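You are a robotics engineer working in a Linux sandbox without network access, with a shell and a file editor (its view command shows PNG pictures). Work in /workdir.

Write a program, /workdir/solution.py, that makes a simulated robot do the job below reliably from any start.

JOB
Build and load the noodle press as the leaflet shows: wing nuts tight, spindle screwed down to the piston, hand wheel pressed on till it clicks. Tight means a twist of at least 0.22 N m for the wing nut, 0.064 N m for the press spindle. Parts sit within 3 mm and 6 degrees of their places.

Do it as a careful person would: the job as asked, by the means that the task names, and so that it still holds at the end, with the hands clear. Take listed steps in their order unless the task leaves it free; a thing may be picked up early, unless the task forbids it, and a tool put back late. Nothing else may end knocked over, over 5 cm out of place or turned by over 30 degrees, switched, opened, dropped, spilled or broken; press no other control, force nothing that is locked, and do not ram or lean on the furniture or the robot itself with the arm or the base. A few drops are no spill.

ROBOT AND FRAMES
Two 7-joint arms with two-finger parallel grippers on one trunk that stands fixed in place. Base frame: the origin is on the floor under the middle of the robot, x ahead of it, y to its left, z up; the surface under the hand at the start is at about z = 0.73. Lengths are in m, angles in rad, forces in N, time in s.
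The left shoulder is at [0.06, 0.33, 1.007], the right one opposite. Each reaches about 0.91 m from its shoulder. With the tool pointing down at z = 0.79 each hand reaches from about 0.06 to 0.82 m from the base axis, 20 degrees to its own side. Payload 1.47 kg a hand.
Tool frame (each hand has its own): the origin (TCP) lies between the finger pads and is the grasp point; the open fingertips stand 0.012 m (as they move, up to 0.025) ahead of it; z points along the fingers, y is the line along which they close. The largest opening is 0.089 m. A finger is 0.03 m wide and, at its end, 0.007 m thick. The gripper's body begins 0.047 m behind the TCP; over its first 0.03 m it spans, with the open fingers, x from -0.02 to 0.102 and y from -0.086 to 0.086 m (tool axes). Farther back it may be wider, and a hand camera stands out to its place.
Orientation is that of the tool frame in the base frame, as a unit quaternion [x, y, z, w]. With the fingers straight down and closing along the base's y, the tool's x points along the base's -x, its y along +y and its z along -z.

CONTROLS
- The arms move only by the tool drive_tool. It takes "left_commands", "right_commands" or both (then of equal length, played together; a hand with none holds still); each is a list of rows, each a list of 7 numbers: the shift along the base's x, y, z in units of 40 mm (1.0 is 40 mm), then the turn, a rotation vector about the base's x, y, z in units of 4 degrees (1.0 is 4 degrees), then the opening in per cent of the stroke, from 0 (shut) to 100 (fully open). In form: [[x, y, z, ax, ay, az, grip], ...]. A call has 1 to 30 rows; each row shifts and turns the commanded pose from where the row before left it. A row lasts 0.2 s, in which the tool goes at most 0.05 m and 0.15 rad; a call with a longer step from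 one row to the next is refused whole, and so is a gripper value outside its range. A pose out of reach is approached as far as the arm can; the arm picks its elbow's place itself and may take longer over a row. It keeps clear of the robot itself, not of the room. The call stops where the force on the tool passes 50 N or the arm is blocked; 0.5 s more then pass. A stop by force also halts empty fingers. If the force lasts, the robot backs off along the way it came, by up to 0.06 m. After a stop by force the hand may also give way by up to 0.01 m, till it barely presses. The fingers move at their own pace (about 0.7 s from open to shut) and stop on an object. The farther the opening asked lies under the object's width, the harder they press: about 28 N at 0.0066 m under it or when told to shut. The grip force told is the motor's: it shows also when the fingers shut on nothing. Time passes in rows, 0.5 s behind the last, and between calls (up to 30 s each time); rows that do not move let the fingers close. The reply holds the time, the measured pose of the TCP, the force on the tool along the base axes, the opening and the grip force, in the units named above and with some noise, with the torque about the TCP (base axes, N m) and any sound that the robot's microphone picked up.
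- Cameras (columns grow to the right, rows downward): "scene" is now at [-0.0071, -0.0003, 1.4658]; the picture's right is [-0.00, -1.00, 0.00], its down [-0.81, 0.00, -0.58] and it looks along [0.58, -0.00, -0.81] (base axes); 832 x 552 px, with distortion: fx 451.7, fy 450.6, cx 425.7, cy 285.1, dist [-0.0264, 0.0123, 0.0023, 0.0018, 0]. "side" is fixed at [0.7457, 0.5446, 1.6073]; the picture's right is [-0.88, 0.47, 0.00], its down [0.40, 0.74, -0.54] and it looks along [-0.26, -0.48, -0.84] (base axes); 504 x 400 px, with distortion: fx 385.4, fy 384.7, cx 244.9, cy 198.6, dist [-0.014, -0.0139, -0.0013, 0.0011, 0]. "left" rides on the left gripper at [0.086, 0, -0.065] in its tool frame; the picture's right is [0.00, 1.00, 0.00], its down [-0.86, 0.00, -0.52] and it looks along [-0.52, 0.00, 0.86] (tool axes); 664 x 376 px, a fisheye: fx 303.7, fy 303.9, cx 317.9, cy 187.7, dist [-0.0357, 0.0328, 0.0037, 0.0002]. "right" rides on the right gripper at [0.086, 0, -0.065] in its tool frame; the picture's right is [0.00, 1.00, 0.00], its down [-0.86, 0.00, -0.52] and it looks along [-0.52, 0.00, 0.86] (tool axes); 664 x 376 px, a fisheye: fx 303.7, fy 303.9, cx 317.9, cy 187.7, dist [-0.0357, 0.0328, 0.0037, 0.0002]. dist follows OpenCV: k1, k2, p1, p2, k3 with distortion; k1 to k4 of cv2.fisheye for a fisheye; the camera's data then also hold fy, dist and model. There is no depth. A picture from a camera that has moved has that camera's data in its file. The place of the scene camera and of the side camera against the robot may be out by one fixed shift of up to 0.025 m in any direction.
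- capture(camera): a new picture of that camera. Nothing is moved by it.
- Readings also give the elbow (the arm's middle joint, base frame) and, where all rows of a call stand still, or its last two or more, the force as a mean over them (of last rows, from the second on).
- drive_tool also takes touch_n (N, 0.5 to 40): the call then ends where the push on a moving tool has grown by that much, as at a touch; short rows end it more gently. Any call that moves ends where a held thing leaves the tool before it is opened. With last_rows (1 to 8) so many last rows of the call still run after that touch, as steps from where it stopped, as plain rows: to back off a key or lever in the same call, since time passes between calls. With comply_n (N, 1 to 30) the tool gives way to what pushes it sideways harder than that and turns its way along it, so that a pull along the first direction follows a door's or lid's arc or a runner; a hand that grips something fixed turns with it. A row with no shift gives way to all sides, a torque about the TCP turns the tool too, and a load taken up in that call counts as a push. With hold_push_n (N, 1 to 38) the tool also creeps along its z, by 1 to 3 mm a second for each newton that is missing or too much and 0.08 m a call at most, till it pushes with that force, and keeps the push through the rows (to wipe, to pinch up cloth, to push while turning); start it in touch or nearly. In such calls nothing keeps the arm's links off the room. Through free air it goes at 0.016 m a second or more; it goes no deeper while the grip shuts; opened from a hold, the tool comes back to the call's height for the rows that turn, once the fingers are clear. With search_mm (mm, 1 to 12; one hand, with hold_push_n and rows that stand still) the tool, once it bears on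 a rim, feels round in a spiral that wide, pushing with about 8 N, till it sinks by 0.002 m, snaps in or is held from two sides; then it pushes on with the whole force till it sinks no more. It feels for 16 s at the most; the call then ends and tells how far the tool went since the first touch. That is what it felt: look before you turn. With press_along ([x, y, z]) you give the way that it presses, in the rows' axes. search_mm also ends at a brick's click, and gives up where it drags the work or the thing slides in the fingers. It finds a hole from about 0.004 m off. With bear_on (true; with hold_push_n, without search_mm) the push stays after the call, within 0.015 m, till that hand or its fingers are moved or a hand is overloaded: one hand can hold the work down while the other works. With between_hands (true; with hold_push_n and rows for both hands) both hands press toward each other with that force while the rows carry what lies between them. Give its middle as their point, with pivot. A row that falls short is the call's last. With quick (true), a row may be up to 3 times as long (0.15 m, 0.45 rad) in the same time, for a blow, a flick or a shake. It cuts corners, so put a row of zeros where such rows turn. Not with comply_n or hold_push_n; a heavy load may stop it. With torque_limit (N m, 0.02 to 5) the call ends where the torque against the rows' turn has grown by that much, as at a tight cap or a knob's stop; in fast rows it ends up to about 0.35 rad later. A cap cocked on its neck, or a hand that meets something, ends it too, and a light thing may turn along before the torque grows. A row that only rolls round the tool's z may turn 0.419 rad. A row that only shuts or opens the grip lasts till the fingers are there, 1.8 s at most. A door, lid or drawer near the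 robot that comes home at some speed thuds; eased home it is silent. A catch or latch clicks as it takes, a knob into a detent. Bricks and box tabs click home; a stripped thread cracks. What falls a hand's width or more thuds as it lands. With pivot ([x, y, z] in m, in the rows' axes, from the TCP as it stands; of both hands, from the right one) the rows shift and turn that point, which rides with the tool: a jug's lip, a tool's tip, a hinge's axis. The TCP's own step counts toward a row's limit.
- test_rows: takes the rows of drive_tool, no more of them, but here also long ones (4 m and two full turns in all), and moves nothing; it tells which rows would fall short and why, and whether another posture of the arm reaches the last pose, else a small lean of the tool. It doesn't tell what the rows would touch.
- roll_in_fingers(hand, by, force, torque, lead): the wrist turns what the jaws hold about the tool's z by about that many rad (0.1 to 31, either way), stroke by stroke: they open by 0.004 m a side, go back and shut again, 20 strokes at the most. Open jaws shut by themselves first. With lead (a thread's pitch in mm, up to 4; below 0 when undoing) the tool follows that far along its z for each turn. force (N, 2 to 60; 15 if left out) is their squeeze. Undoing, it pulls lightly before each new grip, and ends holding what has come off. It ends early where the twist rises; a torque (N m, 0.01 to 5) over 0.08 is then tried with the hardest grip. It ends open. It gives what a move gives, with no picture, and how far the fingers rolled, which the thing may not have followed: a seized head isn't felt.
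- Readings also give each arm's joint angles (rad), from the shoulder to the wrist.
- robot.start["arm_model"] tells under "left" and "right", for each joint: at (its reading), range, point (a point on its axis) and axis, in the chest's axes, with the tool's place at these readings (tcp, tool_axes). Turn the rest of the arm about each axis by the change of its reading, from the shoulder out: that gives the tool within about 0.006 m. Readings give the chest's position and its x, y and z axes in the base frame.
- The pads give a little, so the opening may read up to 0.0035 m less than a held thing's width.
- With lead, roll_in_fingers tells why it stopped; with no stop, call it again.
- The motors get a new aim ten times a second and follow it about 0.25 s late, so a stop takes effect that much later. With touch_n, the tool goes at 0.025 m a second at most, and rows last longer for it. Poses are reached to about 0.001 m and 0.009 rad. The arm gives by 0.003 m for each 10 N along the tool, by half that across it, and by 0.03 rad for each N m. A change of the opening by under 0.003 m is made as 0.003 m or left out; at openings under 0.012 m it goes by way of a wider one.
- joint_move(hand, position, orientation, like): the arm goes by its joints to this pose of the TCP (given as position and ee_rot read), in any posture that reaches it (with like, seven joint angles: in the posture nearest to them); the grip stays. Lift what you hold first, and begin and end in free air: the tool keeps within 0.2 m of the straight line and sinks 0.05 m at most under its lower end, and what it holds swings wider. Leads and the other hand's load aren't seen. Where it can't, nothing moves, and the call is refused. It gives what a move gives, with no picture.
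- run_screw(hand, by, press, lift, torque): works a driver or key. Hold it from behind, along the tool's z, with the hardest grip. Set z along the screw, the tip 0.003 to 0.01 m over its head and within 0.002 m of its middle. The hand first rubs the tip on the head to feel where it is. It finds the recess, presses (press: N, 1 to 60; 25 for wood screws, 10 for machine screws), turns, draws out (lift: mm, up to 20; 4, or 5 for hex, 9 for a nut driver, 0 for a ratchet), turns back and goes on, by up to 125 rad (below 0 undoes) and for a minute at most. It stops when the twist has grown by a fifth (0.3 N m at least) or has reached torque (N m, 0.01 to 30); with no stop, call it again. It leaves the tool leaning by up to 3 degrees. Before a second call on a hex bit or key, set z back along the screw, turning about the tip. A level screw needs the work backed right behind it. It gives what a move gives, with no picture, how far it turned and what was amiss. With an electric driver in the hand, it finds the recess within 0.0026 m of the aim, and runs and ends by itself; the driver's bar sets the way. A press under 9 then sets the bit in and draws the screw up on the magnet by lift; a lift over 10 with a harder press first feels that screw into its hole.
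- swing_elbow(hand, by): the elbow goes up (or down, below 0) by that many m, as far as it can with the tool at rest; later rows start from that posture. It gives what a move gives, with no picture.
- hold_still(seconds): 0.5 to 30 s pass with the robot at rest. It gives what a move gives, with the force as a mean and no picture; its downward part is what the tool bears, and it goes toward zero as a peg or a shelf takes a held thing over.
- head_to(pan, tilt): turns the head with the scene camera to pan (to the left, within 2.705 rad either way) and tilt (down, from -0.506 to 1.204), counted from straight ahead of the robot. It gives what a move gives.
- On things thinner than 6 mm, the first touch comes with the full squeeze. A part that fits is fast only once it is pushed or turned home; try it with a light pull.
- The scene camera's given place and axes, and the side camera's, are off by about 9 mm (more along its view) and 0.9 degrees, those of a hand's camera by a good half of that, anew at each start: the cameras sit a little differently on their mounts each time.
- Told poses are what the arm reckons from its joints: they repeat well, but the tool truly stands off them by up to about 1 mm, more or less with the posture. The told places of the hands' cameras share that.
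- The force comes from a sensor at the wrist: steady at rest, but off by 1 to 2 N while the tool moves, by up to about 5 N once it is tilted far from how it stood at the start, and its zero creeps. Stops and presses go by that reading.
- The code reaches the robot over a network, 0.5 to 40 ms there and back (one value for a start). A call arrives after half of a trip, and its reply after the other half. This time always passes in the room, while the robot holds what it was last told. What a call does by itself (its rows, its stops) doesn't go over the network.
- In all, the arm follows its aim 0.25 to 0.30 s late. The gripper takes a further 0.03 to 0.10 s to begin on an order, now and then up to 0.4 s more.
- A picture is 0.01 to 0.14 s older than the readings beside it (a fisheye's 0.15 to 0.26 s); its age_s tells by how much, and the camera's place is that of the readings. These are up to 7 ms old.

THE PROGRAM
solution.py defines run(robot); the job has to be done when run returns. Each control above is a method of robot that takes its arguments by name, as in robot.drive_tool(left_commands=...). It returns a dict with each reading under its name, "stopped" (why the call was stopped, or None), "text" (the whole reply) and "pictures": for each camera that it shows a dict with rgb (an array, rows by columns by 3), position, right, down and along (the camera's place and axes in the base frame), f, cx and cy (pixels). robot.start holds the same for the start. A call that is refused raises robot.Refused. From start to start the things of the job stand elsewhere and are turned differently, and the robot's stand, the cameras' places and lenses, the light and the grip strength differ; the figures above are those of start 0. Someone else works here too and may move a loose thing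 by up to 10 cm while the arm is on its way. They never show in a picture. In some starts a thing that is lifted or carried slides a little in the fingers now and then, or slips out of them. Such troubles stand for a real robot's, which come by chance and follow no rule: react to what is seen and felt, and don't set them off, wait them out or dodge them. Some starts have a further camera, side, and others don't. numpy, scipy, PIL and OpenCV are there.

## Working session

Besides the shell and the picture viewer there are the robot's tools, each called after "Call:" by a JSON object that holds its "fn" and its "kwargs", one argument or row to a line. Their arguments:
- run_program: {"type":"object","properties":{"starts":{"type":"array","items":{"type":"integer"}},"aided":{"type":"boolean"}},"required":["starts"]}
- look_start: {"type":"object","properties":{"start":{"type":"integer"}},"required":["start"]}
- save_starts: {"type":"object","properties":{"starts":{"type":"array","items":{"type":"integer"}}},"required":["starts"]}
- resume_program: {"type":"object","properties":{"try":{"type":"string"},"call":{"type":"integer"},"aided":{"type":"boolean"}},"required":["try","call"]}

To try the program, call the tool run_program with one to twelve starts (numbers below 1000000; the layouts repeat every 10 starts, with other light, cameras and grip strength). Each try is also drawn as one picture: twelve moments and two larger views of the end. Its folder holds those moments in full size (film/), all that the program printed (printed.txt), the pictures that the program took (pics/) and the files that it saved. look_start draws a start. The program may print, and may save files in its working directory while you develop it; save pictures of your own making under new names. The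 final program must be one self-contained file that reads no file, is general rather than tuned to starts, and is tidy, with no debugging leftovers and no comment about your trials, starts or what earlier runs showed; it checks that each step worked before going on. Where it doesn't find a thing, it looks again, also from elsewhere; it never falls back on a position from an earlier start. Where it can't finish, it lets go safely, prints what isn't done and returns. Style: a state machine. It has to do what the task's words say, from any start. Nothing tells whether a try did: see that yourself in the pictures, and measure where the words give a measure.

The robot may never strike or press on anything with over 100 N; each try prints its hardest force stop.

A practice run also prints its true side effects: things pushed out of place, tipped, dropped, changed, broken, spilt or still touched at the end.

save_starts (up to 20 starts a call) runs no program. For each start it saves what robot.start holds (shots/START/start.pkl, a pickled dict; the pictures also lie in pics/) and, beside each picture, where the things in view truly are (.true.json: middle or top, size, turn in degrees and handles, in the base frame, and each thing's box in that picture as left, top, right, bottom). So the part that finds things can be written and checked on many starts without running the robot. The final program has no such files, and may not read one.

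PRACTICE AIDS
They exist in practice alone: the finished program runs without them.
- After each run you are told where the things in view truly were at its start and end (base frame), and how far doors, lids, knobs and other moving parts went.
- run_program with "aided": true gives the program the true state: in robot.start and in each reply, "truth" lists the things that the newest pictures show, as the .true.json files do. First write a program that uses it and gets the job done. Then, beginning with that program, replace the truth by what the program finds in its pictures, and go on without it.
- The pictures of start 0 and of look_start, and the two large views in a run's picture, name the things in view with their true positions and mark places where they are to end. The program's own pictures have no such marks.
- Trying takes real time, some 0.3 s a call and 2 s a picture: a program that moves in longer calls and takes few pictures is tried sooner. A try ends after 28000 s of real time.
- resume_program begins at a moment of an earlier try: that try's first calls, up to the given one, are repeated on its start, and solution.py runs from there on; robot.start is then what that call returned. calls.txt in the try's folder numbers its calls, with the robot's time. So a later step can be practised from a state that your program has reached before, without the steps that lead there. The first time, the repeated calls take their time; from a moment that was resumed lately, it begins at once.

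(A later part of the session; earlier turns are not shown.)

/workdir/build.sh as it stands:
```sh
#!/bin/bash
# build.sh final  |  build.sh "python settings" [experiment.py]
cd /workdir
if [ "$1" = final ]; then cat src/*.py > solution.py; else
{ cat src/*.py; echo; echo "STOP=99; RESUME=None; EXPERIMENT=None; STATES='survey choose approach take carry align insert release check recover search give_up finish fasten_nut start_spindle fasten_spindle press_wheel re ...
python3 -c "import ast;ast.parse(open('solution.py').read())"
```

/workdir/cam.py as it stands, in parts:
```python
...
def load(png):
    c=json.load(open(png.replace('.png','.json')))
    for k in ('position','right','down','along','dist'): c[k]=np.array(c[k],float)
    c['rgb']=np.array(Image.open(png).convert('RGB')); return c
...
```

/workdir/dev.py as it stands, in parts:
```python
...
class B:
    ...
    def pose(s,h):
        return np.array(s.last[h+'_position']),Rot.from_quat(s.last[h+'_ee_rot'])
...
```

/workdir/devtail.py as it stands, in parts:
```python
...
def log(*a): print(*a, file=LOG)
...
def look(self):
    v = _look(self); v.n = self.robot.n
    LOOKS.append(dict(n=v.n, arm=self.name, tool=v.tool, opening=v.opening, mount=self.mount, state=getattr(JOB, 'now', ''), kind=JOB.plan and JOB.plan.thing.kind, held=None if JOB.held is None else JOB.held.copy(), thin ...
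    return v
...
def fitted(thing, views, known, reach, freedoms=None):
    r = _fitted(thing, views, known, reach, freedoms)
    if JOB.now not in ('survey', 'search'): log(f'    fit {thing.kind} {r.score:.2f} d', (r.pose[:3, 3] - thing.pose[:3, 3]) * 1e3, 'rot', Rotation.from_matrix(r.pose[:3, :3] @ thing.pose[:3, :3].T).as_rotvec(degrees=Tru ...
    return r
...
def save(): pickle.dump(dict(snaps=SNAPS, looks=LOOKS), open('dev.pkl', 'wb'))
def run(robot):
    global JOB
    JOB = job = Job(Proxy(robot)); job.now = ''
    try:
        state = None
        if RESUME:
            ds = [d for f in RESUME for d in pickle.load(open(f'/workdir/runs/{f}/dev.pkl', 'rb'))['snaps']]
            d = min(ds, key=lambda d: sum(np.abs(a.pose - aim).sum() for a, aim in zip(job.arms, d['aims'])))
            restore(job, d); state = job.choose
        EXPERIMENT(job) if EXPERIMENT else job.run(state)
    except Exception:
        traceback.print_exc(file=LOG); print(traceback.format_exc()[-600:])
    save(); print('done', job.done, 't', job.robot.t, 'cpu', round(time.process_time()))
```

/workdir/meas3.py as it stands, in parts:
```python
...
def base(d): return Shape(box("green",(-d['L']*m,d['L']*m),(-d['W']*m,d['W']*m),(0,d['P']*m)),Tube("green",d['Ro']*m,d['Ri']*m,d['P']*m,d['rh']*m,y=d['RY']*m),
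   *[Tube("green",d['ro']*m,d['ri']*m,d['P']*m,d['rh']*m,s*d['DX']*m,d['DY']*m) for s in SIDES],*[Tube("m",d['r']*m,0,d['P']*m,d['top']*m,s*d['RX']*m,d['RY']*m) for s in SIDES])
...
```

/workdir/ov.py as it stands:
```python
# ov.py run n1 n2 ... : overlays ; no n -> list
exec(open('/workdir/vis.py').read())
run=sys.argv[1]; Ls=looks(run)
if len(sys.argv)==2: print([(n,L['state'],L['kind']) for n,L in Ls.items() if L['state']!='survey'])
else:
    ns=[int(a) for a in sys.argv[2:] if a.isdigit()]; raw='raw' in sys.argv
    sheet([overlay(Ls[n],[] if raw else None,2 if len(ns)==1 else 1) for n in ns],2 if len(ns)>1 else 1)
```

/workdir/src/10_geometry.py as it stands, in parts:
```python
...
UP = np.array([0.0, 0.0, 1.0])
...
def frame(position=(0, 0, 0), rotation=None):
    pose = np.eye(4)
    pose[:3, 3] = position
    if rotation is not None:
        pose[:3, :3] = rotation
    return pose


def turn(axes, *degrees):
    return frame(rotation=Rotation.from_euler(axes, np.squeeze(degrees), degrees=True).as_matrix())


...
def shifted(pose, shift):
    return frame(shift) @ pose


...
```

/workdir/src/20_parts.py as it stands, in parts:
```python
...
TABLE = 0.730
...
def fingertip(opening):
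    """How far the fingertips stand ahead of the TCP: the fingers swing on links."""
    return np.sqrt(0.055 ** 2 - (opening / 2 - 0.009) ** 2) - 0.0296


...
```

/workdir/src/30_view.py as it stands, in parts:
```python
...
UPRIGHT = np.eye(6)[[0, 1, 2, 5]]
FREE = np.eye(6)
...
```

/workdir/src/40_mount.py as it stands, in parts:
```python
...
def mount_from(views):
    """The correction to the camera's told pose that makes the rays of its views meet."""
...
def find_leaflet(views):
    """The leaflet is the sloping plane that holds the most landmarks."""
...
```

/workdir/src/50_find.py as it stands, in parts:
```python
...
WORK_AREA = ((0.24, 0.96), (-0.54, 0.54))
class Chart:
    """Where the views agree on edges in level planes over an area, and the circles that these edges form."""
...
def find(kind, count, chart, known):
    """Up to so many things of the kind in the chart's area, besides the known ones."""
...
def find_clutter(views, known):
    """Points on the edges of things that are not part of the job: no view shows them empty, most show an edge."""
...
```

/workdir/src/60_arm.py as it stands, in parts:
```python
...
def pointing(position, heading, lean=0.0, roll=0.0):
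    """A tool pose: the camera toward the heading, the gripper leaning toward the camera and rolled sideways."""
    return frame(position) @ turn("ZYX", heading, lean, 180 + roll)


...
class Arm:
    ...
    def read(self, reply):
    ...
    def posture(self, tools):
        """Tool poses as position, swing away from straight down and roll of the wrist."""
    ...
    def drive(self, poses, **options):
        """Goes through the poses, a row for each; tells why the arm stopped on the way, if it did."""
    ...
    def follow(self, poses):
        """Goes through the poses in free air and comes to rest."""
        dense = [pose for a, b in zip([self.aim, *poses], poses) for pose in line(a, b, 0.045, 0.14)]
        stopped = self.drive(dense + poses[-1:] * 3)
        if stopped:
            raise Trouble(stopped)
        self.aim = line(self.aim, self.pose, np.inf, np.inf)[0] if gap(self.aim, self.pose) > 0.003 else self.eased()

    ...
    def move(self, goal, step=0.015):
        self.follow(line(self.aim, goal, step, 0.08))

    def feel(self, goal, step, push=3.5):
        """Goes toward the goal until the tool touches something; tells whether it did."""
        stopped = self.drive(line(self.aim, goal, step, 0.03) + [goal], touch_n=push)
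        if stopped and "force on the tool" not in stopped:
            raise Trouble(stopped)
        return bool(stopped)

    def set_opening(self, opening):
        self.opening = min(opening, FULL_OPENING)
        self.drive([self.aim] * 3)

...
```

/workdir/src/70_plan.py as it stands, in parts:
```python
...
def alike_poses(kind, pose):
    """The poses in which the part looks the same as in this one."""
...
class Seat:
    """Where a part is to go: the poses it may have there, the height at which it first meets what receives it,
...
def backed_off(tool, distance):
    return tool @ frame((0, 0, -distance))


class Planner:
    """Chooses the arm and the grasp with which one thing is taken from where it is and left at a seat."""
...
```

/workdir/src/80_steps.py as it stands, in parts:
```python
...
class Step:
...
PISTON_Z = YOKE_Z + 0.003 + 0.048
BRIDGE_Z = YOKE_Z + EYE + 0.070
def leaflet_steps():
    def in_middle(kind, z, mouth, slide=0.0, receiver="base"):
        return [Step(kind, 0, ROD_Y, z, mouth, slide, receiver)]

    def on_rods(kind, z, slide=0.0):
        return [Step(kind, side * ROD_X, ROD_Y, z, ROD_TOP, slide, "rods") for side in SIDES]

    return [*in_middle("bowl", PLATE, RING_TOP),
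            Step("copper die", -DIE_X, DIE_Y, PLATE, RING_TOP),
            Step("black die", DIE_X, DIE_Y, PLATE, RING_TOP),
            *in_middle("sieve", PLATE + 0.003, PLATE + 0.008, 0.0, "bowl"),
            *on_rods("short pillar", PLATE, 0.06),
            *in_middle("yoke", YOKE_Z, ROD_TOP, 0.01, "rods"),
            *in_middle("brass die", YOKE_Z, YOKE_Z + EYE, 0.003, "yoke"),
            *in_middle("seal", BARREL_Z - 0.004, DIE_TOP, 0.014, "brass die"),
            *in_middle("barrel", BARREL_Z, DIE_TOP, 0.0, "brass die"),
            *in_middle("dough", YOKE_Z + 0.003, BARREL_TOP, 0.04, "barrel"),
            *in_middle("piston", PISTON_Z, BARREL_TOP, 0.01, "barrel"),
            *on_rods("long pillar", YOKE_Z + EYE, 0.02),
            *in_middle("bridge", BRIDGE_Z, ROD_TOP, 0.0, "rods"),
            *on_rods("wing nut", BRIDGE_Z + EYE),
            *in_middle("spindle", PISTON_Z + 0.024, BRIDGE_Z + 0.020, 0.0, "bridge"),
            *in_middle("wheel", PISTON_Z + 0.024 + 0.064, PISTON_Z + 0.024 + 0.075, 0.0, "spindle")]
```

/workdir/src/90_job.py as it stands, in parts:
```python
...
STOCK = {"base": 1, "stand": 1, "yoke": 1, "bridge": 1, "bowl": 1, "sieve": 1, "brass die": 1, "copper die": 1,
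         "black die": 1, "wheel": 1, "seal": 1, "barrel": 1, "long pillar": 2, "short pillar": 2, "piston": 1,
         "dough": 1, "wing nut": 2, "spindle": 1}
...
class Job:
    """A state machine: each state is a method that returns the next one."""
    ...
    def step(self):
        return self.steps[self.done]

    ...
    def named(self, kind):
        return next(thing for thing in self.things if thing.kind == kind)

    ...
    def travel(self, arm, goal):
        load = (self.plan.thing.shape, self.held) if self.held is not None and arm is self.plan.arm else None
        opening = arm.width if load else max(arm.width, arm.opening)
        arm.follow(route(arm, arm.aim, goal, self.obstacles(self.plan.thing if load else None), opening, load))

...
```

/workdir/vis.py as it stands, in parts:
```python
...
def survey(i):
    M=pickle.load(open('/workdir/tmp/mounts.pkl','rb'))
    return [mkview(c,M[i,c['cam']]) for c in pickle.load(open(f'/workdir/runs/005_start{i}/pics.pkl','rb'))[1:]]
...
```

```bash
cd /workdir && python3 - <<'E'
p='src/80_steps.py'; s=open(p).read()
s=s.replace('''in_middle("spindle", PISTON_Z + 0.024, BRIDGE_Z''','''in_middle("spindle", BRIDGE_Z + 0.004, BRIDGE_Z''')
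open(p,'w').write(s)
p='devtail.py'; s=open(p).read()
s=s.replace("def run(robot):\n","""def which(robot):
    import glob
    P = {int(f.split('/')[-2]): pickle.load(open(f, 'rb'))['pictures']['scene']['position'] for f in glob.glob('/workdir/shots/*/start.pkl')}
    return min(P, key=lambda k: np.abs(np.subtract(P[k], robot.start['pictures']['scene']['position'])).sum())
def run(robot):
    log(os.getcwd())
""")
open(p,'w').write(s)
E
cat > ex1.py <<'E'
def spun(pose, axis, deg): return frame(axis) @ turn('z', deg) @ frame(-np.asarray(axis)) @ pose
def stroke(arm, axis, deg, rate, **o):
    n = int(np.ceil(abs(deg) / rate)); r = arm.drive([spun(arm.aim, axis, deg * (k + 1) / n) for k in range(n)] + [spun(arm.aim, axis, deg)] * 2, **o)
    if 'hold_push_n' in o: arm.aim = frame((*arm.aim[:2, 3], arm.pose[2, 3]), arm.aim[:3, :3])
    return r
def screw_test(job, arm, width, n):
    axis = (arm.aim @ job.held)[:3, 3]; log('axis', axis.round(4).tolist(), 'tcp', arm.aim[:3, 3].round(4).tolist())
    for k in range(7): stroke(arm, axis, -40, 10, hold_push_n=3)
    arm.look()
    z = arm.aim.copy(); log('pull', arm.feel(shifted(arm.aim, 0.003 * UP), 0.001, 4.0)); arm.move(z)
    for k in range(n):
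        arm.set_opening(0.055); stroke(arm, axis, 180, 22.5)
        if k % 2 == 0: arm.look()
        arm.set_opening(0); arm.follow([arm.aim])
        if stroke(arm, axis, -180, 22.5 if width < 0.02 else 8, hold_push_n=3, torque_limit=0.15 if width < 0.02 else 0.1): break
    arm.follow([arm.aim]); arm.set_opening(0.055); job.held = None; arm.move(backed_off(arm.aim, 0.05)); arm.look()
_insert, _choose, _check = Job.insert, Job.choose, Job.check
def choose(self):
    if self.done == 15 and len(self.steps) == 19: del self.steps[15:17]
    r = _choose(self)
    if r != self.finish and self.direct and self.step.kind == 'wing nut':
        p = self.plan; po = p.arm.posture(p.leave.part @ p.grasp.pose)
        p.leave.part = p.leave.part @ turn('z', 135 - np.degrees(po[6]))
    return r
def insert(self):
    if not (self.direct and self.step.kind == 'wing nut'): return _insert(self)
    plan, arm = self.plan, self.plan.arm
    seated = plan.leave.part @ np.linalg.inv(self.held); mouth = plan.seat.mouth - plan.leave.part[2, 3]
    arm.move(shifted(seated, (mouth + 0.004) * UP)); arm.move(shifted(seated, (mouth + 0.003) * UP))
    arm.feel(shifted(seated, (mouth - 0.008) * UP), 0.001); log('nut bottom at', (arm.pose @ self.held)[:3, 3].round(4).tolist(), 'aimed', plan.leave.part[:3, 3].round(4).tolist())
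    screw_test(self, arm, 0.018, 8)
def check(self):
    r = _check(self)
    if self.direct and self.plan.thing.kind == 'spindle':
        arm, th = self.plan.arm, self.plan.thing
        top = self.named('bridge').pose[:3, 3] * (1, 1, 0) + (th.pose[2, 3] + 0.053 + fingertip(0.028)) * UP
        tool = pointing(top, 0); tool = pointing(top, 135 - np.degrees(arm.posture(tool)[6])); arm.opening = 0.055
        self.travel(arm, backed_off(tool, 0.05)); v = arm.look(); fitted(th, [v], self.things, 0.003, FREE)
        arm.move(tool); arm.look(); arm.set_opening(0); self.held = np.linalg.inv(arm.aim) @ frame((*top[:2], th.pose[2, 3]))
        screw_test(self, arm, 0.028, 22)
        th.pose = frame((*top[:2], TABLE + PISTON_Z + 0.024)); th.pose = fitted(th, [arm.look()], self.things, 0.003, UPRIGHT).pose
    return r
Job.insert, Job.choose, Job.check = insert, choose, check
def EXPERIMENT(job):
    if which(job.robot) >= 10: job.steps = job.steps[15:16]
    job.run()
E
./build.sh "STOP=99" ex1.py
```

```text
(no output)
```

Call:
{"fn": "run_program", "kwargs": {
  "starts": [0,1,2,3,4,5,6,7,8,9,11,15]
}}

```text
start 0: the simulator could not run this start; take another

start 1: the simulator could not run this start; take another

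start 2: the simulator could not run this start; take another

start 3: the program did not end by itself; ended at 90 s after 45 calls; force stops 0; side effects: none; picture: runs/010_start3/film.png
truly, at the start (base frame, m): noodle press base middle [0.461, 0.093, 0.818], turned 10.0 degrees; noodle bowl middle [0.414, 0.28, 0.744], turned 59.0 degrees; bamboo sieve middle [0.536, 0.267, 0.749], turned -99.0 degrees; short pillar middle [0.744, 0.477, 0.755], turned 32.0 degrees; long pillar middle [0.83, 0.326, 0.765], turned 124.0 degrees; short pillar middle [0.599, 0.312, 0.755], turned 179.0 degrees; long pillar middle [0.78, 0.364, 0.765], turned -146.0 degrees; ring yoke middle [0.7, -0.008, 0.736], turned -90.0 degrees; press bridge middle [0.768, 0.03, 0.74], turned -90.0 degrees; brass die middle [0.59, -0.067, 0.742], turned 89.0 degrees; copper die middle [0.294, -0.195, 0.742], turned -22.0 degrees; black die middle [0.501, -0.066, 0.742], turned 150.0 degrees; red seal middle [0.718, -0.22, 0.756], turned -87.0 degrees; brass barrel middle [0.651, 0.238, 0.755], turned 66.0 degrees; rice dough middle [0.568, 0.441, 0.754], turned 123.0 degrees; wooden piston middle [0.656, 0.338, 0.742], turned 168.0 degrees
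truly, at the end (base frame, m): noodle press base middle [0.461, 0.093, 0.818], turned 10.0 degrees; noodle bowl middle [0.414, 0.28, 0.744], turned 59.0 degrees; bamboo sieve middle [0.536, 0.267, 0.749], turned -99.0 degrees; short pillar middle [0.744, 0.477, 0.755], turned 32.0 degrees; long pillar middle [0.83, 0.326, 0.765], turned 124.0 degrees; short pillar middle [0.599, 0.312, 0.755], turned 179.0 degrees; long pillar middle [0.78, 0.364, 0.765], turned -146.0 degrees; ring yoke middle [0.7, -0.008, 0.736], turned -90.0 degrees; press bridge middle [0.768, 0.03, 0.74], turned -90.0 degrees; brass die middle [0.59, -0.067, 0.742], turned 89.0 degrees; copper die middle [0.294, -0.195, 0.742], turned -22.0 degrees; black die middle [0.501, -0.066, 0.742], turned 150.0 degrees; red seal middle [0.718, -0.22, 0.756], turned -87.0 degrees; brass barrel middle [0.651, 0.238, 0.755], turned 66.0 degrees; rice dough middle [0.568, 0.441, 0.754], turned 123.0 degrees; wooden piston middle [0.656, 0.338, 0.742], turned 168.0 degrees

start 4: the simulator could not run this start; take another

start 5: the program ran to its end; ended at 307 s after 112 calls; force stops 0; side effects: none; picture: runs/010_start5/film.png
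truly, at the start (base frame, m): noodle press base middle [0.438, -0.114, 0.818], turned -6.0 degrees; noodle bowl middle [0.376, 0.27, 0.744], turned -34.0 degrees; bamboo sieve middle [0.516, 0.209, 0.749], turned -165.0 degrees; short pillar middle [0.557, -0.005, 0.755], turned -72.0 degrees; long pillar middle [0.647, 0.262, 0.765], turned 83.0 degrees; short pillar middle [0.573, 0.139, 0.755], turned 83.0 degrees; long pillar middle [0.619, 0.396, 0.765], turned 165.0 degrees; ring yoke middle [0.688, 0.019, 0.736], turned -90.0 degrees; press bridge middle [0.767, 0.022, 0.74], turned -91.0 degrees; brass die middle [0.531, -0.238, 0.742], turned -93.0 degrees; copper die middle [0.507, -0.314, 0.742], turned -90.0 degrees; black die middle [0.622, -0.178, 0.742], turned -10.0 degrees; red seal middle [0.806, -0.195, 0.756], turned -118.0 degrees; brass barrel middle [0.736, 0.462, 0.755], turned -92.0 degrees; rice dough middle [0.764, 0.221, 0.754], turned -92.0 degrees; wooden piston middle [0.569, 0.3, 0.742], turned -116.0 degrees
truly, at the end (base frame, m): noodle press base middle [0.438, -0.114, 0.818], turned -6.0 degrees; noodle bowl middle [0.438, -0.101, 0.758], turned -85.0 degrees; bamboo sieve middle [0.516, 0.207, 0.749], turned -166.0 degrees; short pillar middle [0.557, -0.005, 0.755], turned -72.0 degrees; long pillar middle [0.647, 0.262, 0.765], turned 83.0 degrees; short pillar middle [0.573, 0.139, 0.755], turned 83.0 degrees; long pillar middle [0.619, 0.396, 0.765], turned 165.0 degrees; ring yoke middle [0.688, 0.019, 0.736], turned -90.0 degrees; press bridge middle [0.767, 0.022, 0.74], turned -91.0 degrees; brass die middle [0.531, -0.238, 0.742], turned -93.0 degrees; copper die middle [0.348, -0.137, 0.756], turned 24.0 degrees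; black die middle [0.523, -0.155, 0.756], turned 14.0 degrees; red seal middle [0.806, -0.195, 0.756], turned -118.0 degrees; brass barrel middle [0.736, 0.462, 0.755], turned -92.0 degrees; rice dough middle [0.764, 0.221, 0.754], turned -92.0 degrees; wooden piston middle [0.569, 0.3, 0.742], turned -116.0 degrees
sieve: stopped in row 8 (left hand): the held thing left the tool; the commanded pose is now the measured one
Not done: sieve, short pillar, short pillar, yoke, brass die, seal, barrel, dough, piston, long pillar, long pillar, bridge, wing nut, wing nut, spindle, wheel
done 3 t 307.2 cpu 85

start 6: the simulator could not run this start; take another

start 7: the simulator could not run this start; take another

start 8: the simulator could not run this start; take another

start 9: the simulator could not run this start; take another

start 11: the program ran to its end; ended at 233 s after 83 calls; force stops 0; side effects: np nut1 is still touched; picture: runs/010_start11/film.png
truly, at the start (base frame, m): noodle press base middle [0.568, -0.02, 0.818], turned -90.0 degrees; noodle bowl middle [0.55, 0.2, 0.744], turned -111.0 degrees; bamboo sieve middle [0.313, 0.135, 0.749], turned -74.0 degrees; short pillar middle [0.393, 0.23, 0.755], turned -13.0 degrees; long pillar middle [0.783, 0.345, 0.765], turned 30.0 degrees; short pillar middle [0.447, 0.07, 0.755], turned 80.0 degrees; long pillar middle [0.725, 0.325, 0.765], turned -58.0 degrees; ring yoke middle [0.691, -0.045, 0.736], turned 98.0 degrees; press bridge middle [0.768, -0.02, 0.74], turned -90.0 degrees; brass die middle [0.425, -0.048, 0.742], turned -71.0 degrees; copper die middle [0.585, -0.307, 0.742], turned -142.0 degrees; black die middle [0.415, -0.155, 0.742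], turned -141.0 degrees; red seal middle [0.713, -0.258, 0.756], turned -75.0 degrees; brass barrel middle [0.694, 0.459, 0.755], turned -30.0 degrees; rice dough middle [0.696, 0.115, 0.754], turned 16.0 degrees; wooden piston middle [0.55, 0.334, 0.742], turned 165.0 degrees
truly, at the end (base frame, m): noodle press base middle [0.568, -0.02, 0.818], turned -90.0 degrees; noodle bowl middle [0.55, 0.2, 0.744], turned -111.0 degrees; bamboo sieve middle [0.313, 0.135, 0.749], turned -74.0 degrees; short pillar middle [0.393, 0.23, 0.755], turned -13.0 degrees; long pillar middle [0.783, 0.345, 0.765], turned 30.0 degrees; short pillar middle [0.447, 0.07, 0.755], turned 80.0 degrees; long pillar middle [0.725, 0.325, 0.765], turned -58.0 degrees; ring yoke middle [0.691, -0.045, 0.736], turned 98.0 degrees; press bridge middle [0.768, -0.02, 0.74], turned -90.0 degrees; brass die middle [0.425, -0.048, 0.742], turned -71.0 degrees; copper die middle [0.585, -0.307, 0.742], turned -142.0 degrees; black die middle [0.415, -0.155, 0.742], turned -141.0 degrees; red seal middle [0.713, -0.258, 0.756], turned -75.0 degrees; brass barrel middle [0.694, 0.459, 0.755], turned -30.0 degrees; rice dough middle [0.696, 0.115, 0.754], turned 16.0 degrees; wooden piston middle [0.55, 0.334, 0.742], turned 165.0 degrees
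wing nut: row 2 steps farther than a row can; nothing moved
Not done: wing nut
done 0 t 233.2 cpu 84

start 15: the simulator could not run this start; take another
```

```bash
cd /workdir; ls runs | tail -14; free -m; dmesg 2>/dev/null | tail -5; cat /sys/fs/cgroup/memory.max /sys/fs/cgroup/memory.events 2>/dev/null; tail -3 runs/010_start3/log.txt | cut -c1-200; cat runs/010_start3/printed.txt; sed -n '/found/,$p' runs/010_start11/log.txt | cut -c1-250
```

```text
008_start5
009_start0
010_start0
010_start1
010_start11
010_start15
010_start2
010_start3
010_start4
010_start5
010_start6
010_start7
010_start8
010_start9
               total        used        free      shared  buff/cache   available
Mem:            3984         342        3682          13         167        3642
Swap:              0           0           0
  #43 t86  r n9  [0.6002, -0.5003, 0.9797] F [0.46, -0.06, 0.05] T [-0.02, 0.05, 0.0] w 0.0888 0.0 q7 0.552 
  #44 capture
  #45 t90  r n13  [0.2996, -0.4999, 1.0996] F [-0.26, 0.1, 0.15] T [-0.02, 0.05, -0.01] w 0.0888 0.1 q7 -0.649 
  found [('leaflet', 0.0), ('base', 0.49), ('stand', 0.48), ('yoke', 0.59), ('bridge', 0.63), ('bowl', 0.62), ('sieve', 0.52), ('brass die', 0.6), ('copper die', 0.62), ('black die', 0.61), ('wheel', 0.59), ('seal', 0.56), ('barrel', 0.53), ('long pi
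choose [0] wing nut #45
  PLAN wing nut direct True right cost 1.2 (1.0 0.0 0.1) w 0.018 lean -0 tip [0. 0. 2.] drop 0.0 | sw0 r-71 s0.354 | sw0 r7 s0.605 cpu 0.2
approach [0] wing nut #45
  #46 t158  r n19  [0.4888, -0.304, 0.8266] F [0.19, -0.03, -0.18] T [0.04, -0.05, 0.01] w 0.0399 0.1 q7 1.096 
  #47 capture
    fit wing nut 0.64 d [ 0.13 -1.22  0.  ] rot [ 0.    0.   -0.38] at [0.4889, -0.3053, 0.73]
take [0] wing nut #47
  #48 t161  r n5  [0.489, -0.3055, 0.8016] F [0.27, -0.01, 0.16] T [0.03, 0.02, 0.01] w 0.0399 0.1 q7 1.018 
  #49 t163  r n10 {'touch_n': 3.5} [0.4891, -0.3051, 0.7566] F [0.1, -0.1, 0.1] T [0.03, 0.02, 0.01] w 0.0399 0.0 q7 0.869 
  #50 t165  r n4  [0.4891, -0.3051, 0.7567] F [0.02, -0.15, 0.28] T [0.04, 0.02, 0.01] w 0.0399 0.1 q7 0.869 
  #51 capture
    fit wing nut 0.54 d [ 0.04 -0.85  0.  ] rot [ 0.    0.   -0.16] at [0.4889, -0.3062, 0.73]
  #52 t167  r n4  [0.4886, -0.3064, 0.7568] F [0.06, -0.12, 0.22] T [0.03, 0.0, 0.01] w 0.0399 0.1 q7 0.874 
  #53 t169  r n3  [0.4886, -0.3064, 0.7567] F [0.0, -0.11, 0.16] T [0.03, 0.02, 0.01] w 0.0178 28.3 q7 0.874 
carry [0] wing nut #53
  #54 t172  r n8  [0.489, -0.3067, 0.7922] F [-0.06, -0.33, -0.03] T [0.06, 0.0, 0.0] w 0.0178 28.3 q7 0.981 
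  #55 t179  r n30  [0.5694, -0.0511, 0.9714] F [0.5, -0.1, -0.1] T [0.03, 0.07, 0.01] w 0.0178 28.4 q7 -1.382 
  #56 t185  r n16  [0.6073, 0.0708, 0.9766] F [-0.02, 0.14, -0.02] T [-0.01, -0.02, 0.01] w 0.0178 27.6 q7 -2.456 
  #57 capture
  #58 t188  r n8  [0.5817, 0.0765, 0.9625] F [-0.11, 0.0, -0.36] T [0.03, -0.01, 0.01] w 0.0178 28.4 q7 -2.457 
  #59 capture
align [0] wing nut #59
    fit base 0.58 d [0.35 0.23 0.  ] rot [ 0.    0.   -0.36] at [0.5681, -0.0195, 0.73]
    fit rod 0.22 d [-2.14 -0.08  0.  ] rot [0. 0. 0.] at [0.5803, 0.0754, 0.73]
    inhand 0.61 d [-6.85  0.    8.78] rot [-0.3  -1.96 -0.1 ] y 0.1
  #60 t190  r n5  [0.582, 0.0759, 0.9367] F [-0.07, 0.05, -0.16] T [0.0, -0.03, 0.0] w 0.0178 27.4 q7 -2.573 
  #61 t192  r n4  [0.5821, 0.0758, 0.9357] F [-0.08, -0.03, 0.67] T [-0.05, -0.04, 0.01] w 0.0178 28.4 q7 -2.573 
  #62 t194  r n13 {'touch_n': 3.5} [0.582, 0.0758, 0.9357] F [-0.1, 0.2, 0.8] T [-0.04, -0.02, 0.01] w 0.0178 27.9 q7 -2.571 stopped in row 5 (right hand): the force on the tool changed by as muc
nut bottom at [0.5822, 0.0759, 0.909] aimed [0.5825, 0.0754, 0.888]
axis [0.5822, 0.0759, 0.909] tcp [0.582, 0.0758, 0.9357]
  #63 t196  r n6 {'hold_push_n': 3} [0.5826, 0.0758, 0.9357] F [-0.64, -0.11, 3.35] T [-0.03, -0.03, 0.0] w 0.0178 27.7 q7 -1.902 
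  #64 t198  r n6 {'hold_push_n': 3} [0.5815, 0.0769, 0.9333] F [-1.76, 0.88, 0.54] T [0.07, 0.07, 0.0] w 0.0178 28.5 q7 -1.237 
  #65 t199  r n6 {'hold_push_n': 3} [0.5823, 0.0761, 0.9289] F [-0.89, 1.63, 0.49] T [0.0, -0.02, 0.01] w 0.0178 27.4 q7 -0.572 
  #66 t202  r n6 {'hold_push_n': 3} [0.5831, 0.0757, 0.9251] F [-1.17, 0.18, 2.15] T [0.02, 0.05, 0.01] w 0.0178 27.7 q7 0.101 
  #67 t204  r n6 {'hold_push_n': 3} [0.5828, 0.0745, 0.925] F [-2.13, -2.07, 2.9] T [-0.03, 0.04, 0.05] w 0.0178 28.6 q7 0.771 
  #68 t206  r n6 {'hold_push_n': 3} [0.5821, 0.0736, 0.9248] F [-3.84, -4.21, 3.42] T [-0.02, 0.04, 0.05] w 0.0178 28.3 q7 1.442 
  #69 t208  r n6 {'hold_push_n': 3} [0.5807, 0.0733, 0.925] F [-5.97, -5.75, 2.88] T [-0.16, 0.21, 0.04] w 0.0178 28.0 q7 2.114 
  #70 capture
  #71 t210  r n5 {'touch_n': 4.0} [0.5808, 0.0733, 0.925] F [-4.1, -2.8, 1.9] T [-0.08, 0.08, 0.04] w 0.0178 27.3 q7 2.119 stopped in row 2 (right hand): the force on the tool changed by as muc
pull True
  #72 t211  r n4  [0.581, 0.0732, 0.925] F [-11.25, -10.1, 4.43] T [-0.2, 0.32, 0.05] w 0.0178 27.7 q7 2.119 
  #73 t214  r n3  [0.5817, 0.0733, 0.9248] F [-0.46, -0.26, 0.39] T [0.06, -0.06, 0.01] w 0.0549 0.1 q7 2.121 
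  #74 t217  r n10  [0.5843, 0.0803, 0.9245] F [-0.04, -0.18, 0.53] T [0.01, -0.05, 0.0] w 0.0549 0.2 q7 -0.853 
  #75 capture
  #76 t219  r n3  [0.5824, 0.0807, 0.9248] F [-3.45, -0.96, 1.07] T [-0.03, 0.07, 0.0] w 0.0178 27.7 q7 -0.852 
  #77 t220  r n4  [0.5824, 0.0807, 0.9248] F [-4.94, -1.32, 1.31] T [-0.02, 0.1, -0.01] w 0.0178 27.5 q7 -0.852 
  #78 t224  r n10 {'hold_push_n': 3, 'torque_limit': 0.15} [0.5803, 0.0695, 0.9241] F [-10.68, -4.83, 3.07] T [-0.11, 0.25, 0.09] w 0.0178 27.0 q7 2.128 
  #79 t227  r n3  [0.5811, 0.0695, 0.9242] F [-0.55, 0.01, 0.29] T [-0.05, -0.07, 0.0] w 0.0549 0.0 q7 2.128 
  #80 t230  r n10  [0.5846, 0.0805, 0.9242] F [-0.27, -0.07, 0.26] T [0.0, -0.01, 0.0] w 0.0549 0.0 q7 -0.803 
  #81 t232  r n3  [0.5824, 0.0812, 0.9238] F [-2.92, -0.93, 0.98] T [0.03, 0.08, 0.0] w 0.0178 27.7 q7 -0.803 
  #82 t233  r n4  [0.5824, 0.0812, 0.9238] F [-3.92, -1.07, 1.16] T [0.0, 0.1, -0.01] w 0.0178 28.1 q7 -0.803 
  #83 drive_tool REFUSED row 2 steps farther than a row can; nothing moved
recover [0] wing nut #83
give_up [0] wing nut #83
```

```bash
cd /workdir && sed -n '/found/,$p' runs/010_start5/log.txt | cut -c1-200; ps aux --sort=-rss | head -5
```

```text
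  found [('leaflet', 0.0), ('base', 0.59), ('stand', 0.57), ('yoke', 0.64), ('bridge', 0.63), ('bowl', 0.69), ('sieve', 0.54), ('brass die', 0.65), ('copper die', 0.67), ('black die', 0.66), ('wheel',
choose [0] bowl #45
  PLAN bowl direct True right cost 0.8 (0.7 0.0 0.1) w 0.006 lean -0 tip [ 0. 40. 17.] drop 0.0 | sw12 r5 s0.588 | sw12 r-19 s0.391 cpu 0.4
approach [0] bowl #45
  #46 t160  r n30  [0.3167, 0.2848, 0.8404] F [0.19, -0.4, -0.05] T [0.19, 0.03, 0.05] w 0.0277 0.0 q7 -0.478 
  #47 t162  r n2  [0.3169, 0.2846, 0.8403] F [0.22, -1.03, -0.05] T [0.16, 0.0, 0.03] w 0.0277 0.0 q7 -0.478 
  #48 capture
    fit bowl 0.66 d [-0.26 -0.1   0.  ] rot [0. 0. 0.] at [0.3758, 0.27, 0.73]
take [0] bowl #48
  #49 t164  r n5  [0.3221, 0.2834, 0.8164] F [0.31, -0.68, -0.19] T [0.1, 0.03, 0.03] w 0.0277 0.1 q7 -0.492 
  #50 t167  r n11 {'touch_n': 3.5} [0.3307, 0.2819, 0.7719] F [-0.1, -0.9, -0.2] T [0.11, -0.03, 0.03] w 0.0277 0.1 q7 -0.508 
  #51 t169  r n4  [0.3307, 0.2818, 0.7721] F [0.01, -0.91, -0.08] T [0.12, -0.06, 0.04] w 0.0277 0.0 q7 -0.508 
  #52 capture
    fit bowl 0.51 d [-0.01 -0.49  0.  ] rot [0. 0. 0.] at [0.3758, 0.2695, 0.73]
  #53 t172  r n4  [0.3314, 0.2812, 0.772] F [0.26, -0.81, -0.29] T [0.14, 0.03, 0.04] w 0.0277 0.1 q7 -0.511 
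  #54 t173  r n3  [0.3314, 0.2811, 0.7722] F [-0.04, -1.1, 0.42] T [0.12, -0.06, 0.01] w 0.0063 27.7 q7 -0.499 
carry [0] bowl #54
  #55 t176  r n8  [0.3315, 0.2811, 0.8067] F [0.19, -0.82, -0.9] T [0.13, 0.07, 0.03] w 0.0063 27.6 q7 -0.497 
  #56 t180  r n18  [0.3931, -0.0711, 0.8354] F [0.47, -0.97, -0.75] T [0.15, 0.09, -0.01] w 0.0063 28.2 q7 -0.374 
  #57 capture
  #58 t183  r n8  [0.4207, -0.0588, 0.8203] F [0.57, -0.4, -0.78] T [0.14, 0.08, 0.0] w 0.0063 27.7 q7 -0.363 
  #59 capture
align [0] bowl #59
    fit base 0.49 d [-0.78 -0.85  0.  ] rot [0.   0.   0.65] at [0.4371, -0.1152, 0.73]
    inhand 0.72 d [-2.66  0.    1.38] rot [ 0.87 -0.15 -0.01] y -1.92
insert [0] bowl #59
  #60 t186  r n5  [0.4199, -0.0608, 0.7948] F [0.52, -0.58, -0.69] T [0.12, 0.06, 0.01] w 0.0063 28.0 q7 -0.393 
  #61 t189  r n12 {'touch_n': 3.5} [0.42, -0.0606, 0.7871] F [1.0, -0.2, 0.5] T [0.1, -0.01, 0.06] w 0.0063 27.2 q7 -0.401 stopped in row 12 (right hand): the force on the tool changed by as mu
    height 0.5 drop 0.0
release [0] bowl #61
  #62 t190  r n3  [0.42, -0.0605, 0.7871] F [0.52, -0.58, 0.41] T [0.08, 0.06, 0.0] w 0.0149 0.1 q7 -0.401 
  #63 t194  r n10  [0.4154, -0.0506, 0.8358] F [0.29, -0.79, 0.52] T [0.13, 0.06, 0.0] w 0.0149 0.0 q7 -0.36 
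  #64 capture
check [0] bowl #64
    fit bowl 0.49 d [-1.57 -0.45  0.  ] rot [0. 0. 0.] at [0.4377, -0.1012, 0.744]
choose [1] copper die #64
  PLAN copper die direct True left cost 1.4 (0.8 0.3 0.2) w 0.052 lean -22 tip [ 0.  0. 14.] drop 0.0 | sw22 r-23 s0.618 | sw22 r109 s0.497 cpu 0.2
approach [1] copper die #64
  #65 t200  r n24  [0.2996, -0.5008, 1.0997] F [-0.05, -0.41, -0.12] T [0.03, -0.04, 0.01] w 0.0149 0.1 q7 -0.459 
  #66 t207  l n30  [0.4965, -0.2802, 0.8534] F [-0.5, -1.2, 1.2] T [0.22, -0.05, 0.06] w 0.0739 0.0 q7 -0.719 
  #67 t209  l n4  [0.4965, -0.2801, 0.829] F [-0.4, -0.63, 0.82] T [0.13, -0.08, 0.05] w 0.0739 0.1 q7 -0.733 
  #68 capture
    fit copper die 0.69 d [0.11 1.12 0.  ] rot [0. 0. 0.] at [0.5062, -0.3137, 0.73]
take [1] copper die #68
  #69 t211  l n5  [0.4992, -0.2881, 0.8063] F [-0.58, -0.69, 1.23] T [0.15, -0.07, 0.05] w 0.0739 0.1 q7 -0.728 
  #70 t214  l n11 {'touch_n': 3.5} [0.5046, -0.3052, 0.7648] F [-0.5, -0.6, 1.0] T [0.14, -0.06, 0.05] w 0.0739 0.1 q7 -0.695 
  #71 t216  l n4  [0.5045, -0.3052, 0.765] F [-0.57, -0.61, 1.14] T [0.16, -0.08, 0.06] w 0.0739 0.0 q7 -0.695 
  #72 capture
    fit copper die 0.54 d [-0.02  0.4   0.  ] rot [0. 0. 0.] at [0.5062, -0.3133, 0.73]
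  #73 t218  l n3  [0.5045, -0.3052, 0.764] F [-0.54, -0.61, 1.15] T [0.15, -0.05, 0.05] w 0.0515 28.3 q7 -0.693 
carry [1] copper die #73
  #74 t220  l n8  [0.5043, -0.3056, 0.7994] F [-0.52, -0.52, -0.64] T [0.15, -0.05, 0.04] w 0.0515 27.5 q7 -0.674 
  #75 t227  l n30  [0.3171, -0.1624, 0.8266] F [0.63, -0.47, -2.34] T [0.05, 0.06, 0.05] w 0.0515 28.0 q7 1.578 
  #76 capture
  #77 t230  l n8  [0.34, -0.1431, 0.8121] F [0.69, -0.39, -2.38] T [0.09, 0.07, 0.06] w 0.0515 27.7 q7 1.515 
  #78 capture
align [1] copper die #78
    fit base 0.54 d [1.65 0.94 0.  ] rot [ 0.    0.   -0.18] at [0.4388, -0.1143, 0.73]
    inhand 0.59 d [ 1.07  0.   -0.74] rot [-0.23 -1.23 -0.09] y 0.73
insert [1] copper die #78
  #79 t232  l n5  [0.3411, -0.1416, 0.7857] F [0.57, -0.56, -2.44] T [0.08, 0.03, 0.04] w 0.0515 27.8 q7 1.515 
  #80 t236  l n11 {'touch_n': 3.5} [0.341, -0.1425, 0.7778] F [-0.1, -1.0, -0.6] T [0.05, 0.06, 0.05] w 0.0515 28.2 q7 1.518 stopped in row 11 (left hand): the force on the tool changed by as muc
    height -0.2 drop 0.0
release [1] copper die #80
  #81 t237  l n3  [0.3411, -0.1425, 0.7777] F [0.33, -0.44, -0.72] T [0.09, 0.02, 0.05] w 0.0611 0.0 q7 1.518 
  #82 t240  l n10  [0.3266, -0.1544, 0.8238] F [0.4, -0.44, -0.72] T [0.08, 0.04, 0.05] w 0.0611 0.2 q7 1.555 
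  #83 capture
check [1] copper die #83
    fit copper die 0.69 d [0.44 0.81 0.  ] rot [0. 0. 0.] at [0.3483, -0.137, 0.744]
choose [2] black die #83
  PLAN black die direct True right cost 1.0 (0.8 0.0 0.2) w 0.052 lean -7 tip [ 0.  0. 13.] drop 0.0 | sw7 r-0 s0.471 | sw7 r20 s0.388 cpu 0.1
approach [2] black die #83
  #84 t247  l n30  [0.3007, 0.4997, 1.0995] F [-0.18, 0.33, 0.05] T [0.0, -0.01, 0.01] w 0.0611 0.1 q7 -0.356 
  #85 t249  l n1  [0.3007, 0.4997, 1.0995] F [-0.08, 0.0, 0.02] T [0.02, -0.03, 0.01] w 0.0611 0.1 q7 -0.356 
  #86 t255  r n23  [0.6099, -0.1816, 0.8347] F [0.39, -0.49, -0.4] T [0.06, 0.03, 0.02] w 0.0739 0.1 q7 -0.49 
  #87 capture
    fit black die 0.68 d [ 0.51 -0.28  0.  ] rot [0. 0. 0.] at [0.6218, -0.1784, 0.73]
take [2] black die #87
  #88 t257  r n5  [0.6129, -0.1806, 0.8099] F [0.3, -0.46, -0.3] T [0.07, 0.04, 0.02] w 0.0739 0.1 q7 -0.515 
  #89 t259  r n10 {'touch_n': 3.5} [0.6187, -0.1787, 0.7661] F [0.1, -0.5, 0.1] T [0.08, 0.0, 0.03] w 0.0739 0.1 q7 -0.552 
  #90 t261  r n4  [0.6187, -0.1787, 0.7662] F [0.23, -0.48, -0.3] T [0.08, 0.02, 0.02] w 0.0739 0.0 q7 -0.552 
  #91 capture
    fit black die 0.58 d [-0.14  0.17  0.  ] rot [0. 0. 0.] at [0.6217, -0.1782, 0.73]
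  #92 t264  r n3  [0.6187, -0.1786, 0.7662] F [0.26, -0.48, -0.33] T [0.04, 0.02, 0.02] w 0.0521 27.9 q7 -0.552 
carry [2] black die #92
  #93 t266  r n8  [0.619, -0.1796, 0.801] F [0.01, -0.56, -1.36] T [0.06, 0.0, 0.01] w 0.0521 27.5 q7 -0.52 
  #94 t270  r n17  [0.4983, -0.1748, 0.8293] F [0.2, -0.21, -2.03] T [0.05, -0.03, 0.01] w 0.0521 27.6 q7 -0.773 
  #95 capture
  #96 t273  r n8  [0.5223, -0.1563, 0.814] F [0.16, -0.08, -1.91] T [0.07, -0.01, 0.02] w 0.0521 28.0 q7 -0.829 
  #97 capture
align [2] black die #97
    fit base 0.56 d [-1.81 -0.84  0.  ] rot [ 0.    0.   -0.47] at [0.4369, -0.1151, 0.73]
    inhand 0.66 d [-0.62  0.    0.6 ] rot [ 0.51 -0.6   0.09] y -0.82
insert [2] black die #97
  #98 t275  r n5  [0.52, -0.1581, 0.7882] F [0.2, -0.24, -1.7] T [0.04, 0.01, 0.02] w 0.0521 27.9 q7 -0.88 
  #99 t279  r n12 {'touch_n': 3.5} [0.5202, -0.1577, 0.7801] F [0.0, -0.3, -0.2] T [0.02, 0.0, 0.01] w 0.0521 28.2 q7 -0.897 stopped in row 12 (right hand): the force on the tool changed by as mu
    height -0.1 drop 0.0
release [2] black die #99
  #100 t280  r n3  [0.5202, -0.1577, 0.7801] F [-0.07, -0.23, -0.39] T [0.05, 0.03, 0.02] w 0.0611 0.1 q7 -0.897 
  #101 t283  r n10  [0.515, -0.162, 0.8293] F [-0.12, -0.44, -0.58] T [0.03, -0.01, 0.02] w 0.0611 0.1 q7 -0.763 
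  #102 capture
check [2] black die #102
    fit black die 0.54 d [ 0.24 -0.62  0.  ] rot [0. 0. 0.] at [0.5222, -0.1557, 0.744]
choose [3] sieve #102
  PLAN sieve direct True left cost 1.1 (1.0 0.0 0.1) w 0.059 lean -0 tip [ 0.  0. 29.] drop 0.0 | sw0 r-0 s0.395 | sw0 r-2 s0.499 cpu 1.6
approach [3] sieve #102
  #103 t290  r n21  [0.2992, -0.4994, 1.0999] F [-0.22, -0.31, 0.1] T [0.03, 0.01, 0.01] w 0.0611 0.1 q7 0.497 
  #104 t296  l n20  [0.5146, 0.2082, 0.8498] F [0.4, -0.08, -0.22] T [-0.02, 0.0, 0.01] w 0.0812 0.0 q7 0.321 
  #105 capture
    fit sieve 0.55 d [-0.76 -0.68  0.  ] rot [0. 0. 0.] at [0.5143, 0.2085, 0.73]
take [3] sieve #105
  #106 t298  l n5  [0.5142, 0.2077, 0.8252] F [0.01, -0.02, -0.04] T [-0.01, -0.02, 0.01] w 0.0812 0.1 q7 0.375 
  #107 t300  l n10 {'touch_n': 3.5} [0.5143, 0.2081, 0.7802] F [-0.2, 0.0, 0.0] T [0.0, -0.02, 0.01] w 0.0812 0.0 q7 0.468 
  #108 t302  l n4  [0.5144, 0.208, 0.7803] F [-0.1, 0.02, 0.15] T [-0.01, -0.03, 0.0] w 0.0812 0.0 q7 0.468 
  #109 capture
    fit sieve 0.60 d [0.74 0.51 0.  ] rot [0. 0. 0.] at [0.5151, 0.209, 0.73]
  #110 t304  l n4  [0.5143, 0.208, 0.7803] F [-0.11, 0.01, 0.09] T [0.01, -0.04, 0.01] w 0.0812 0.2 q7 0.468 
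  #111 t305  l n3  [0.5147, 0.2084, 0.7804] F [-0.18, 0.03, 0.21] T [-0.03, -0.03, 0.01] w 0.0587 28.3 q7 0.45 
carry [3] sieve #111
  #112 t307  l n8  [0.5148, 0.2088, 0.8151] F [-0.19, 0.14, -0.17] T [-0.06, 0.0, 0.0] w 0.0241 2.7 q7 0.391 stopped in row 8 (left hand): the held thing left the tool; the comman
  TROUBLE stopped in row 8 (left hand): the held thing left the tool; the commanded pose is now the measured one
recover [3] sieve #112
give_up [3] sieve #112
USER       PID %CPU %MEM    VSZ   RSS TTY      STAT START   TIME COMMAND
root         1  0.3  0.3  65336 13356 ?        S<Ll 11:16   0:29 /process_api --firecracker-init --addr 0.0.0.0:2024 --max-ws-buffer-size 32768 --block-local-connections --log-vsock-port 5002 --control-vsock-port 5001 --listen-vsock-port 2024 --tcp-readiness-only --auth-required
agent    21537  0.0  0.1   7112  4236 ?        R    13:26   0:00 ps aux --sort=-rss
agent      445  0.0  0.0   5984  3476 ?        Ss   11:16   0:00 bash /dev/fd/3
```

```bash
cd /workdir && for k in 0 1 2 4 6 7 8 9 15; do echo $k $(ls runs/010_start$k) $(tail -1 runs/010_start$k/log.txt 2>/dev/null | cut -c1-80); done; cat > t10.py <<'E'
from vis import *
import resource
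def mem(t): print(t, resource.getrusage(0).ru_maxrss//1024,'MB', f'{time.process_time():.1f}s')
mem('start'); V=survey(int(sys.argv[1])); mem('views'); mount_from(V[:9]); mem('mount'); K=[find_leaflet(V)]; mem('leaflet')
ch=Chart(V,WORK_AREA)
for k,c in STOCK.items(): K+=find(k,c,ch,K); mem(k)
cl=find_clutter(V,K); mem('clutter'); del V,ch
class R: start=pickle.load(open('shots/0/start.pkl','rb'))
arms=[Arm(R,'left',1),Arm(R,'right',-1)]; base=K[1]
for st in leaflet_steps()[:7]:
    th=[t for t in K if t.kind==st.kind][0]; seat=Seat(alike_poses(st.kind,base.pose@frame((st.x,st.y,st.z))),TABLE+st.mouth,st.slide)
    Planner(th,[t for t in K if t is not th],cl).plan(arms,seat); mem('plan '+st.kind)
E
export OMP_NUM_THREADS=1 OPENBLAS_NUM_THREADS=1; python3 t10.py 3; python3 ov.py 010_start11 51 57 59 70 75 47
```

```text
0 log.txt pics printed.txt solution.py #45 t88 r n13 [0.3005, -0.4998, 1.0998] F [-0.68, -0.14, 0.05] T [0.05, -0.0
1 log.txt pics printed.txt solution.py #45 t87 r n13 [0.3004, -0.4996, 1.1001] F [-0.07, 0.08, 0.03] T [0.01, 0.04,
2 log.txt pics printed.txt solution.py #45 t88 r n13 [0.3005, -0.4995, 1.099] F [-0.12, 0.12, 0.05] T [0.03, 0.08,
4 log.txt pics printed.txt solution.py #45 t90 r n13 [0.2996, -0.5003, 1.1006] F [-0.51, 0.09, 0.06] T [0.0, -0.01,
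6 log.txt pics printed.txt solution.py #45 t90 r n13 [0.3003, -0.5001, 1.1001] F [-0.8, 0.05, -0.21] T [0.03, -0.08
7 log.txt pics printed.txt solution.py #45 t88 r n13 [0.2998, -0.4996, 1.1006] F [-0.31, 0.79, -0.05] T [-0.07, 0.0
8 log.txt pics printed.txt solution.py #45 t88 r n13 [0.3002, -0.5008, 1.0991] F [-0.54, 0.12, 0.08] T [0.02, -0.02
9 log.txt pics printed.txt solution.py #45 t88 r n13 [0.3001, -0.4998, 1.0996] F [-0.56, 0.21, 0.03] T [-0.04, -0.0
15 log.txt pics printed.txt solution.py #45 t90 r n13 [0.3001, -0.5, 1.1001] F [-0.28, 0.48, -0.04] T [-0.06, 0.01,
start 103 MB 0.7s
views 265 MB 1.1s
mount 314 MB 2.3s
leaflet 321 MB 5.7s
base 353 MB 9.6s
stand 410 MB 11.4s
yoke 410 MB 12.3s
bridge 420 MB 14.1s
bowl 426 MB 15.3s
sieve 431 MB 16.6s
brass die 436 MB 17.9s
copper die 436 MB 18.2s
black die 436 MB 18.6s
wheel 441 MB 20.1s
seal 452 MB 23.0s
barrel 457 MB 24.5s
long pillar 463 MB 25.9s
short pillar 463 MB 26.3s
piston 463 MB 26.6s
dough 488 MB 29.6s
wing nut 488 MB 32.2s
spindle 488 MB 38.5s
clutter 586 MB 40.1s
plan bowl 586 MB 40.5s
plan copper die 586 MB 40.6s
plan black die 586 MB 40.8s
plan sieve 586 MB 40.9s
plan short pillar 586 MB 45.7s
plan short pillar 586 MB 51.2s
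plan yoke 586 MB 51.9s
```

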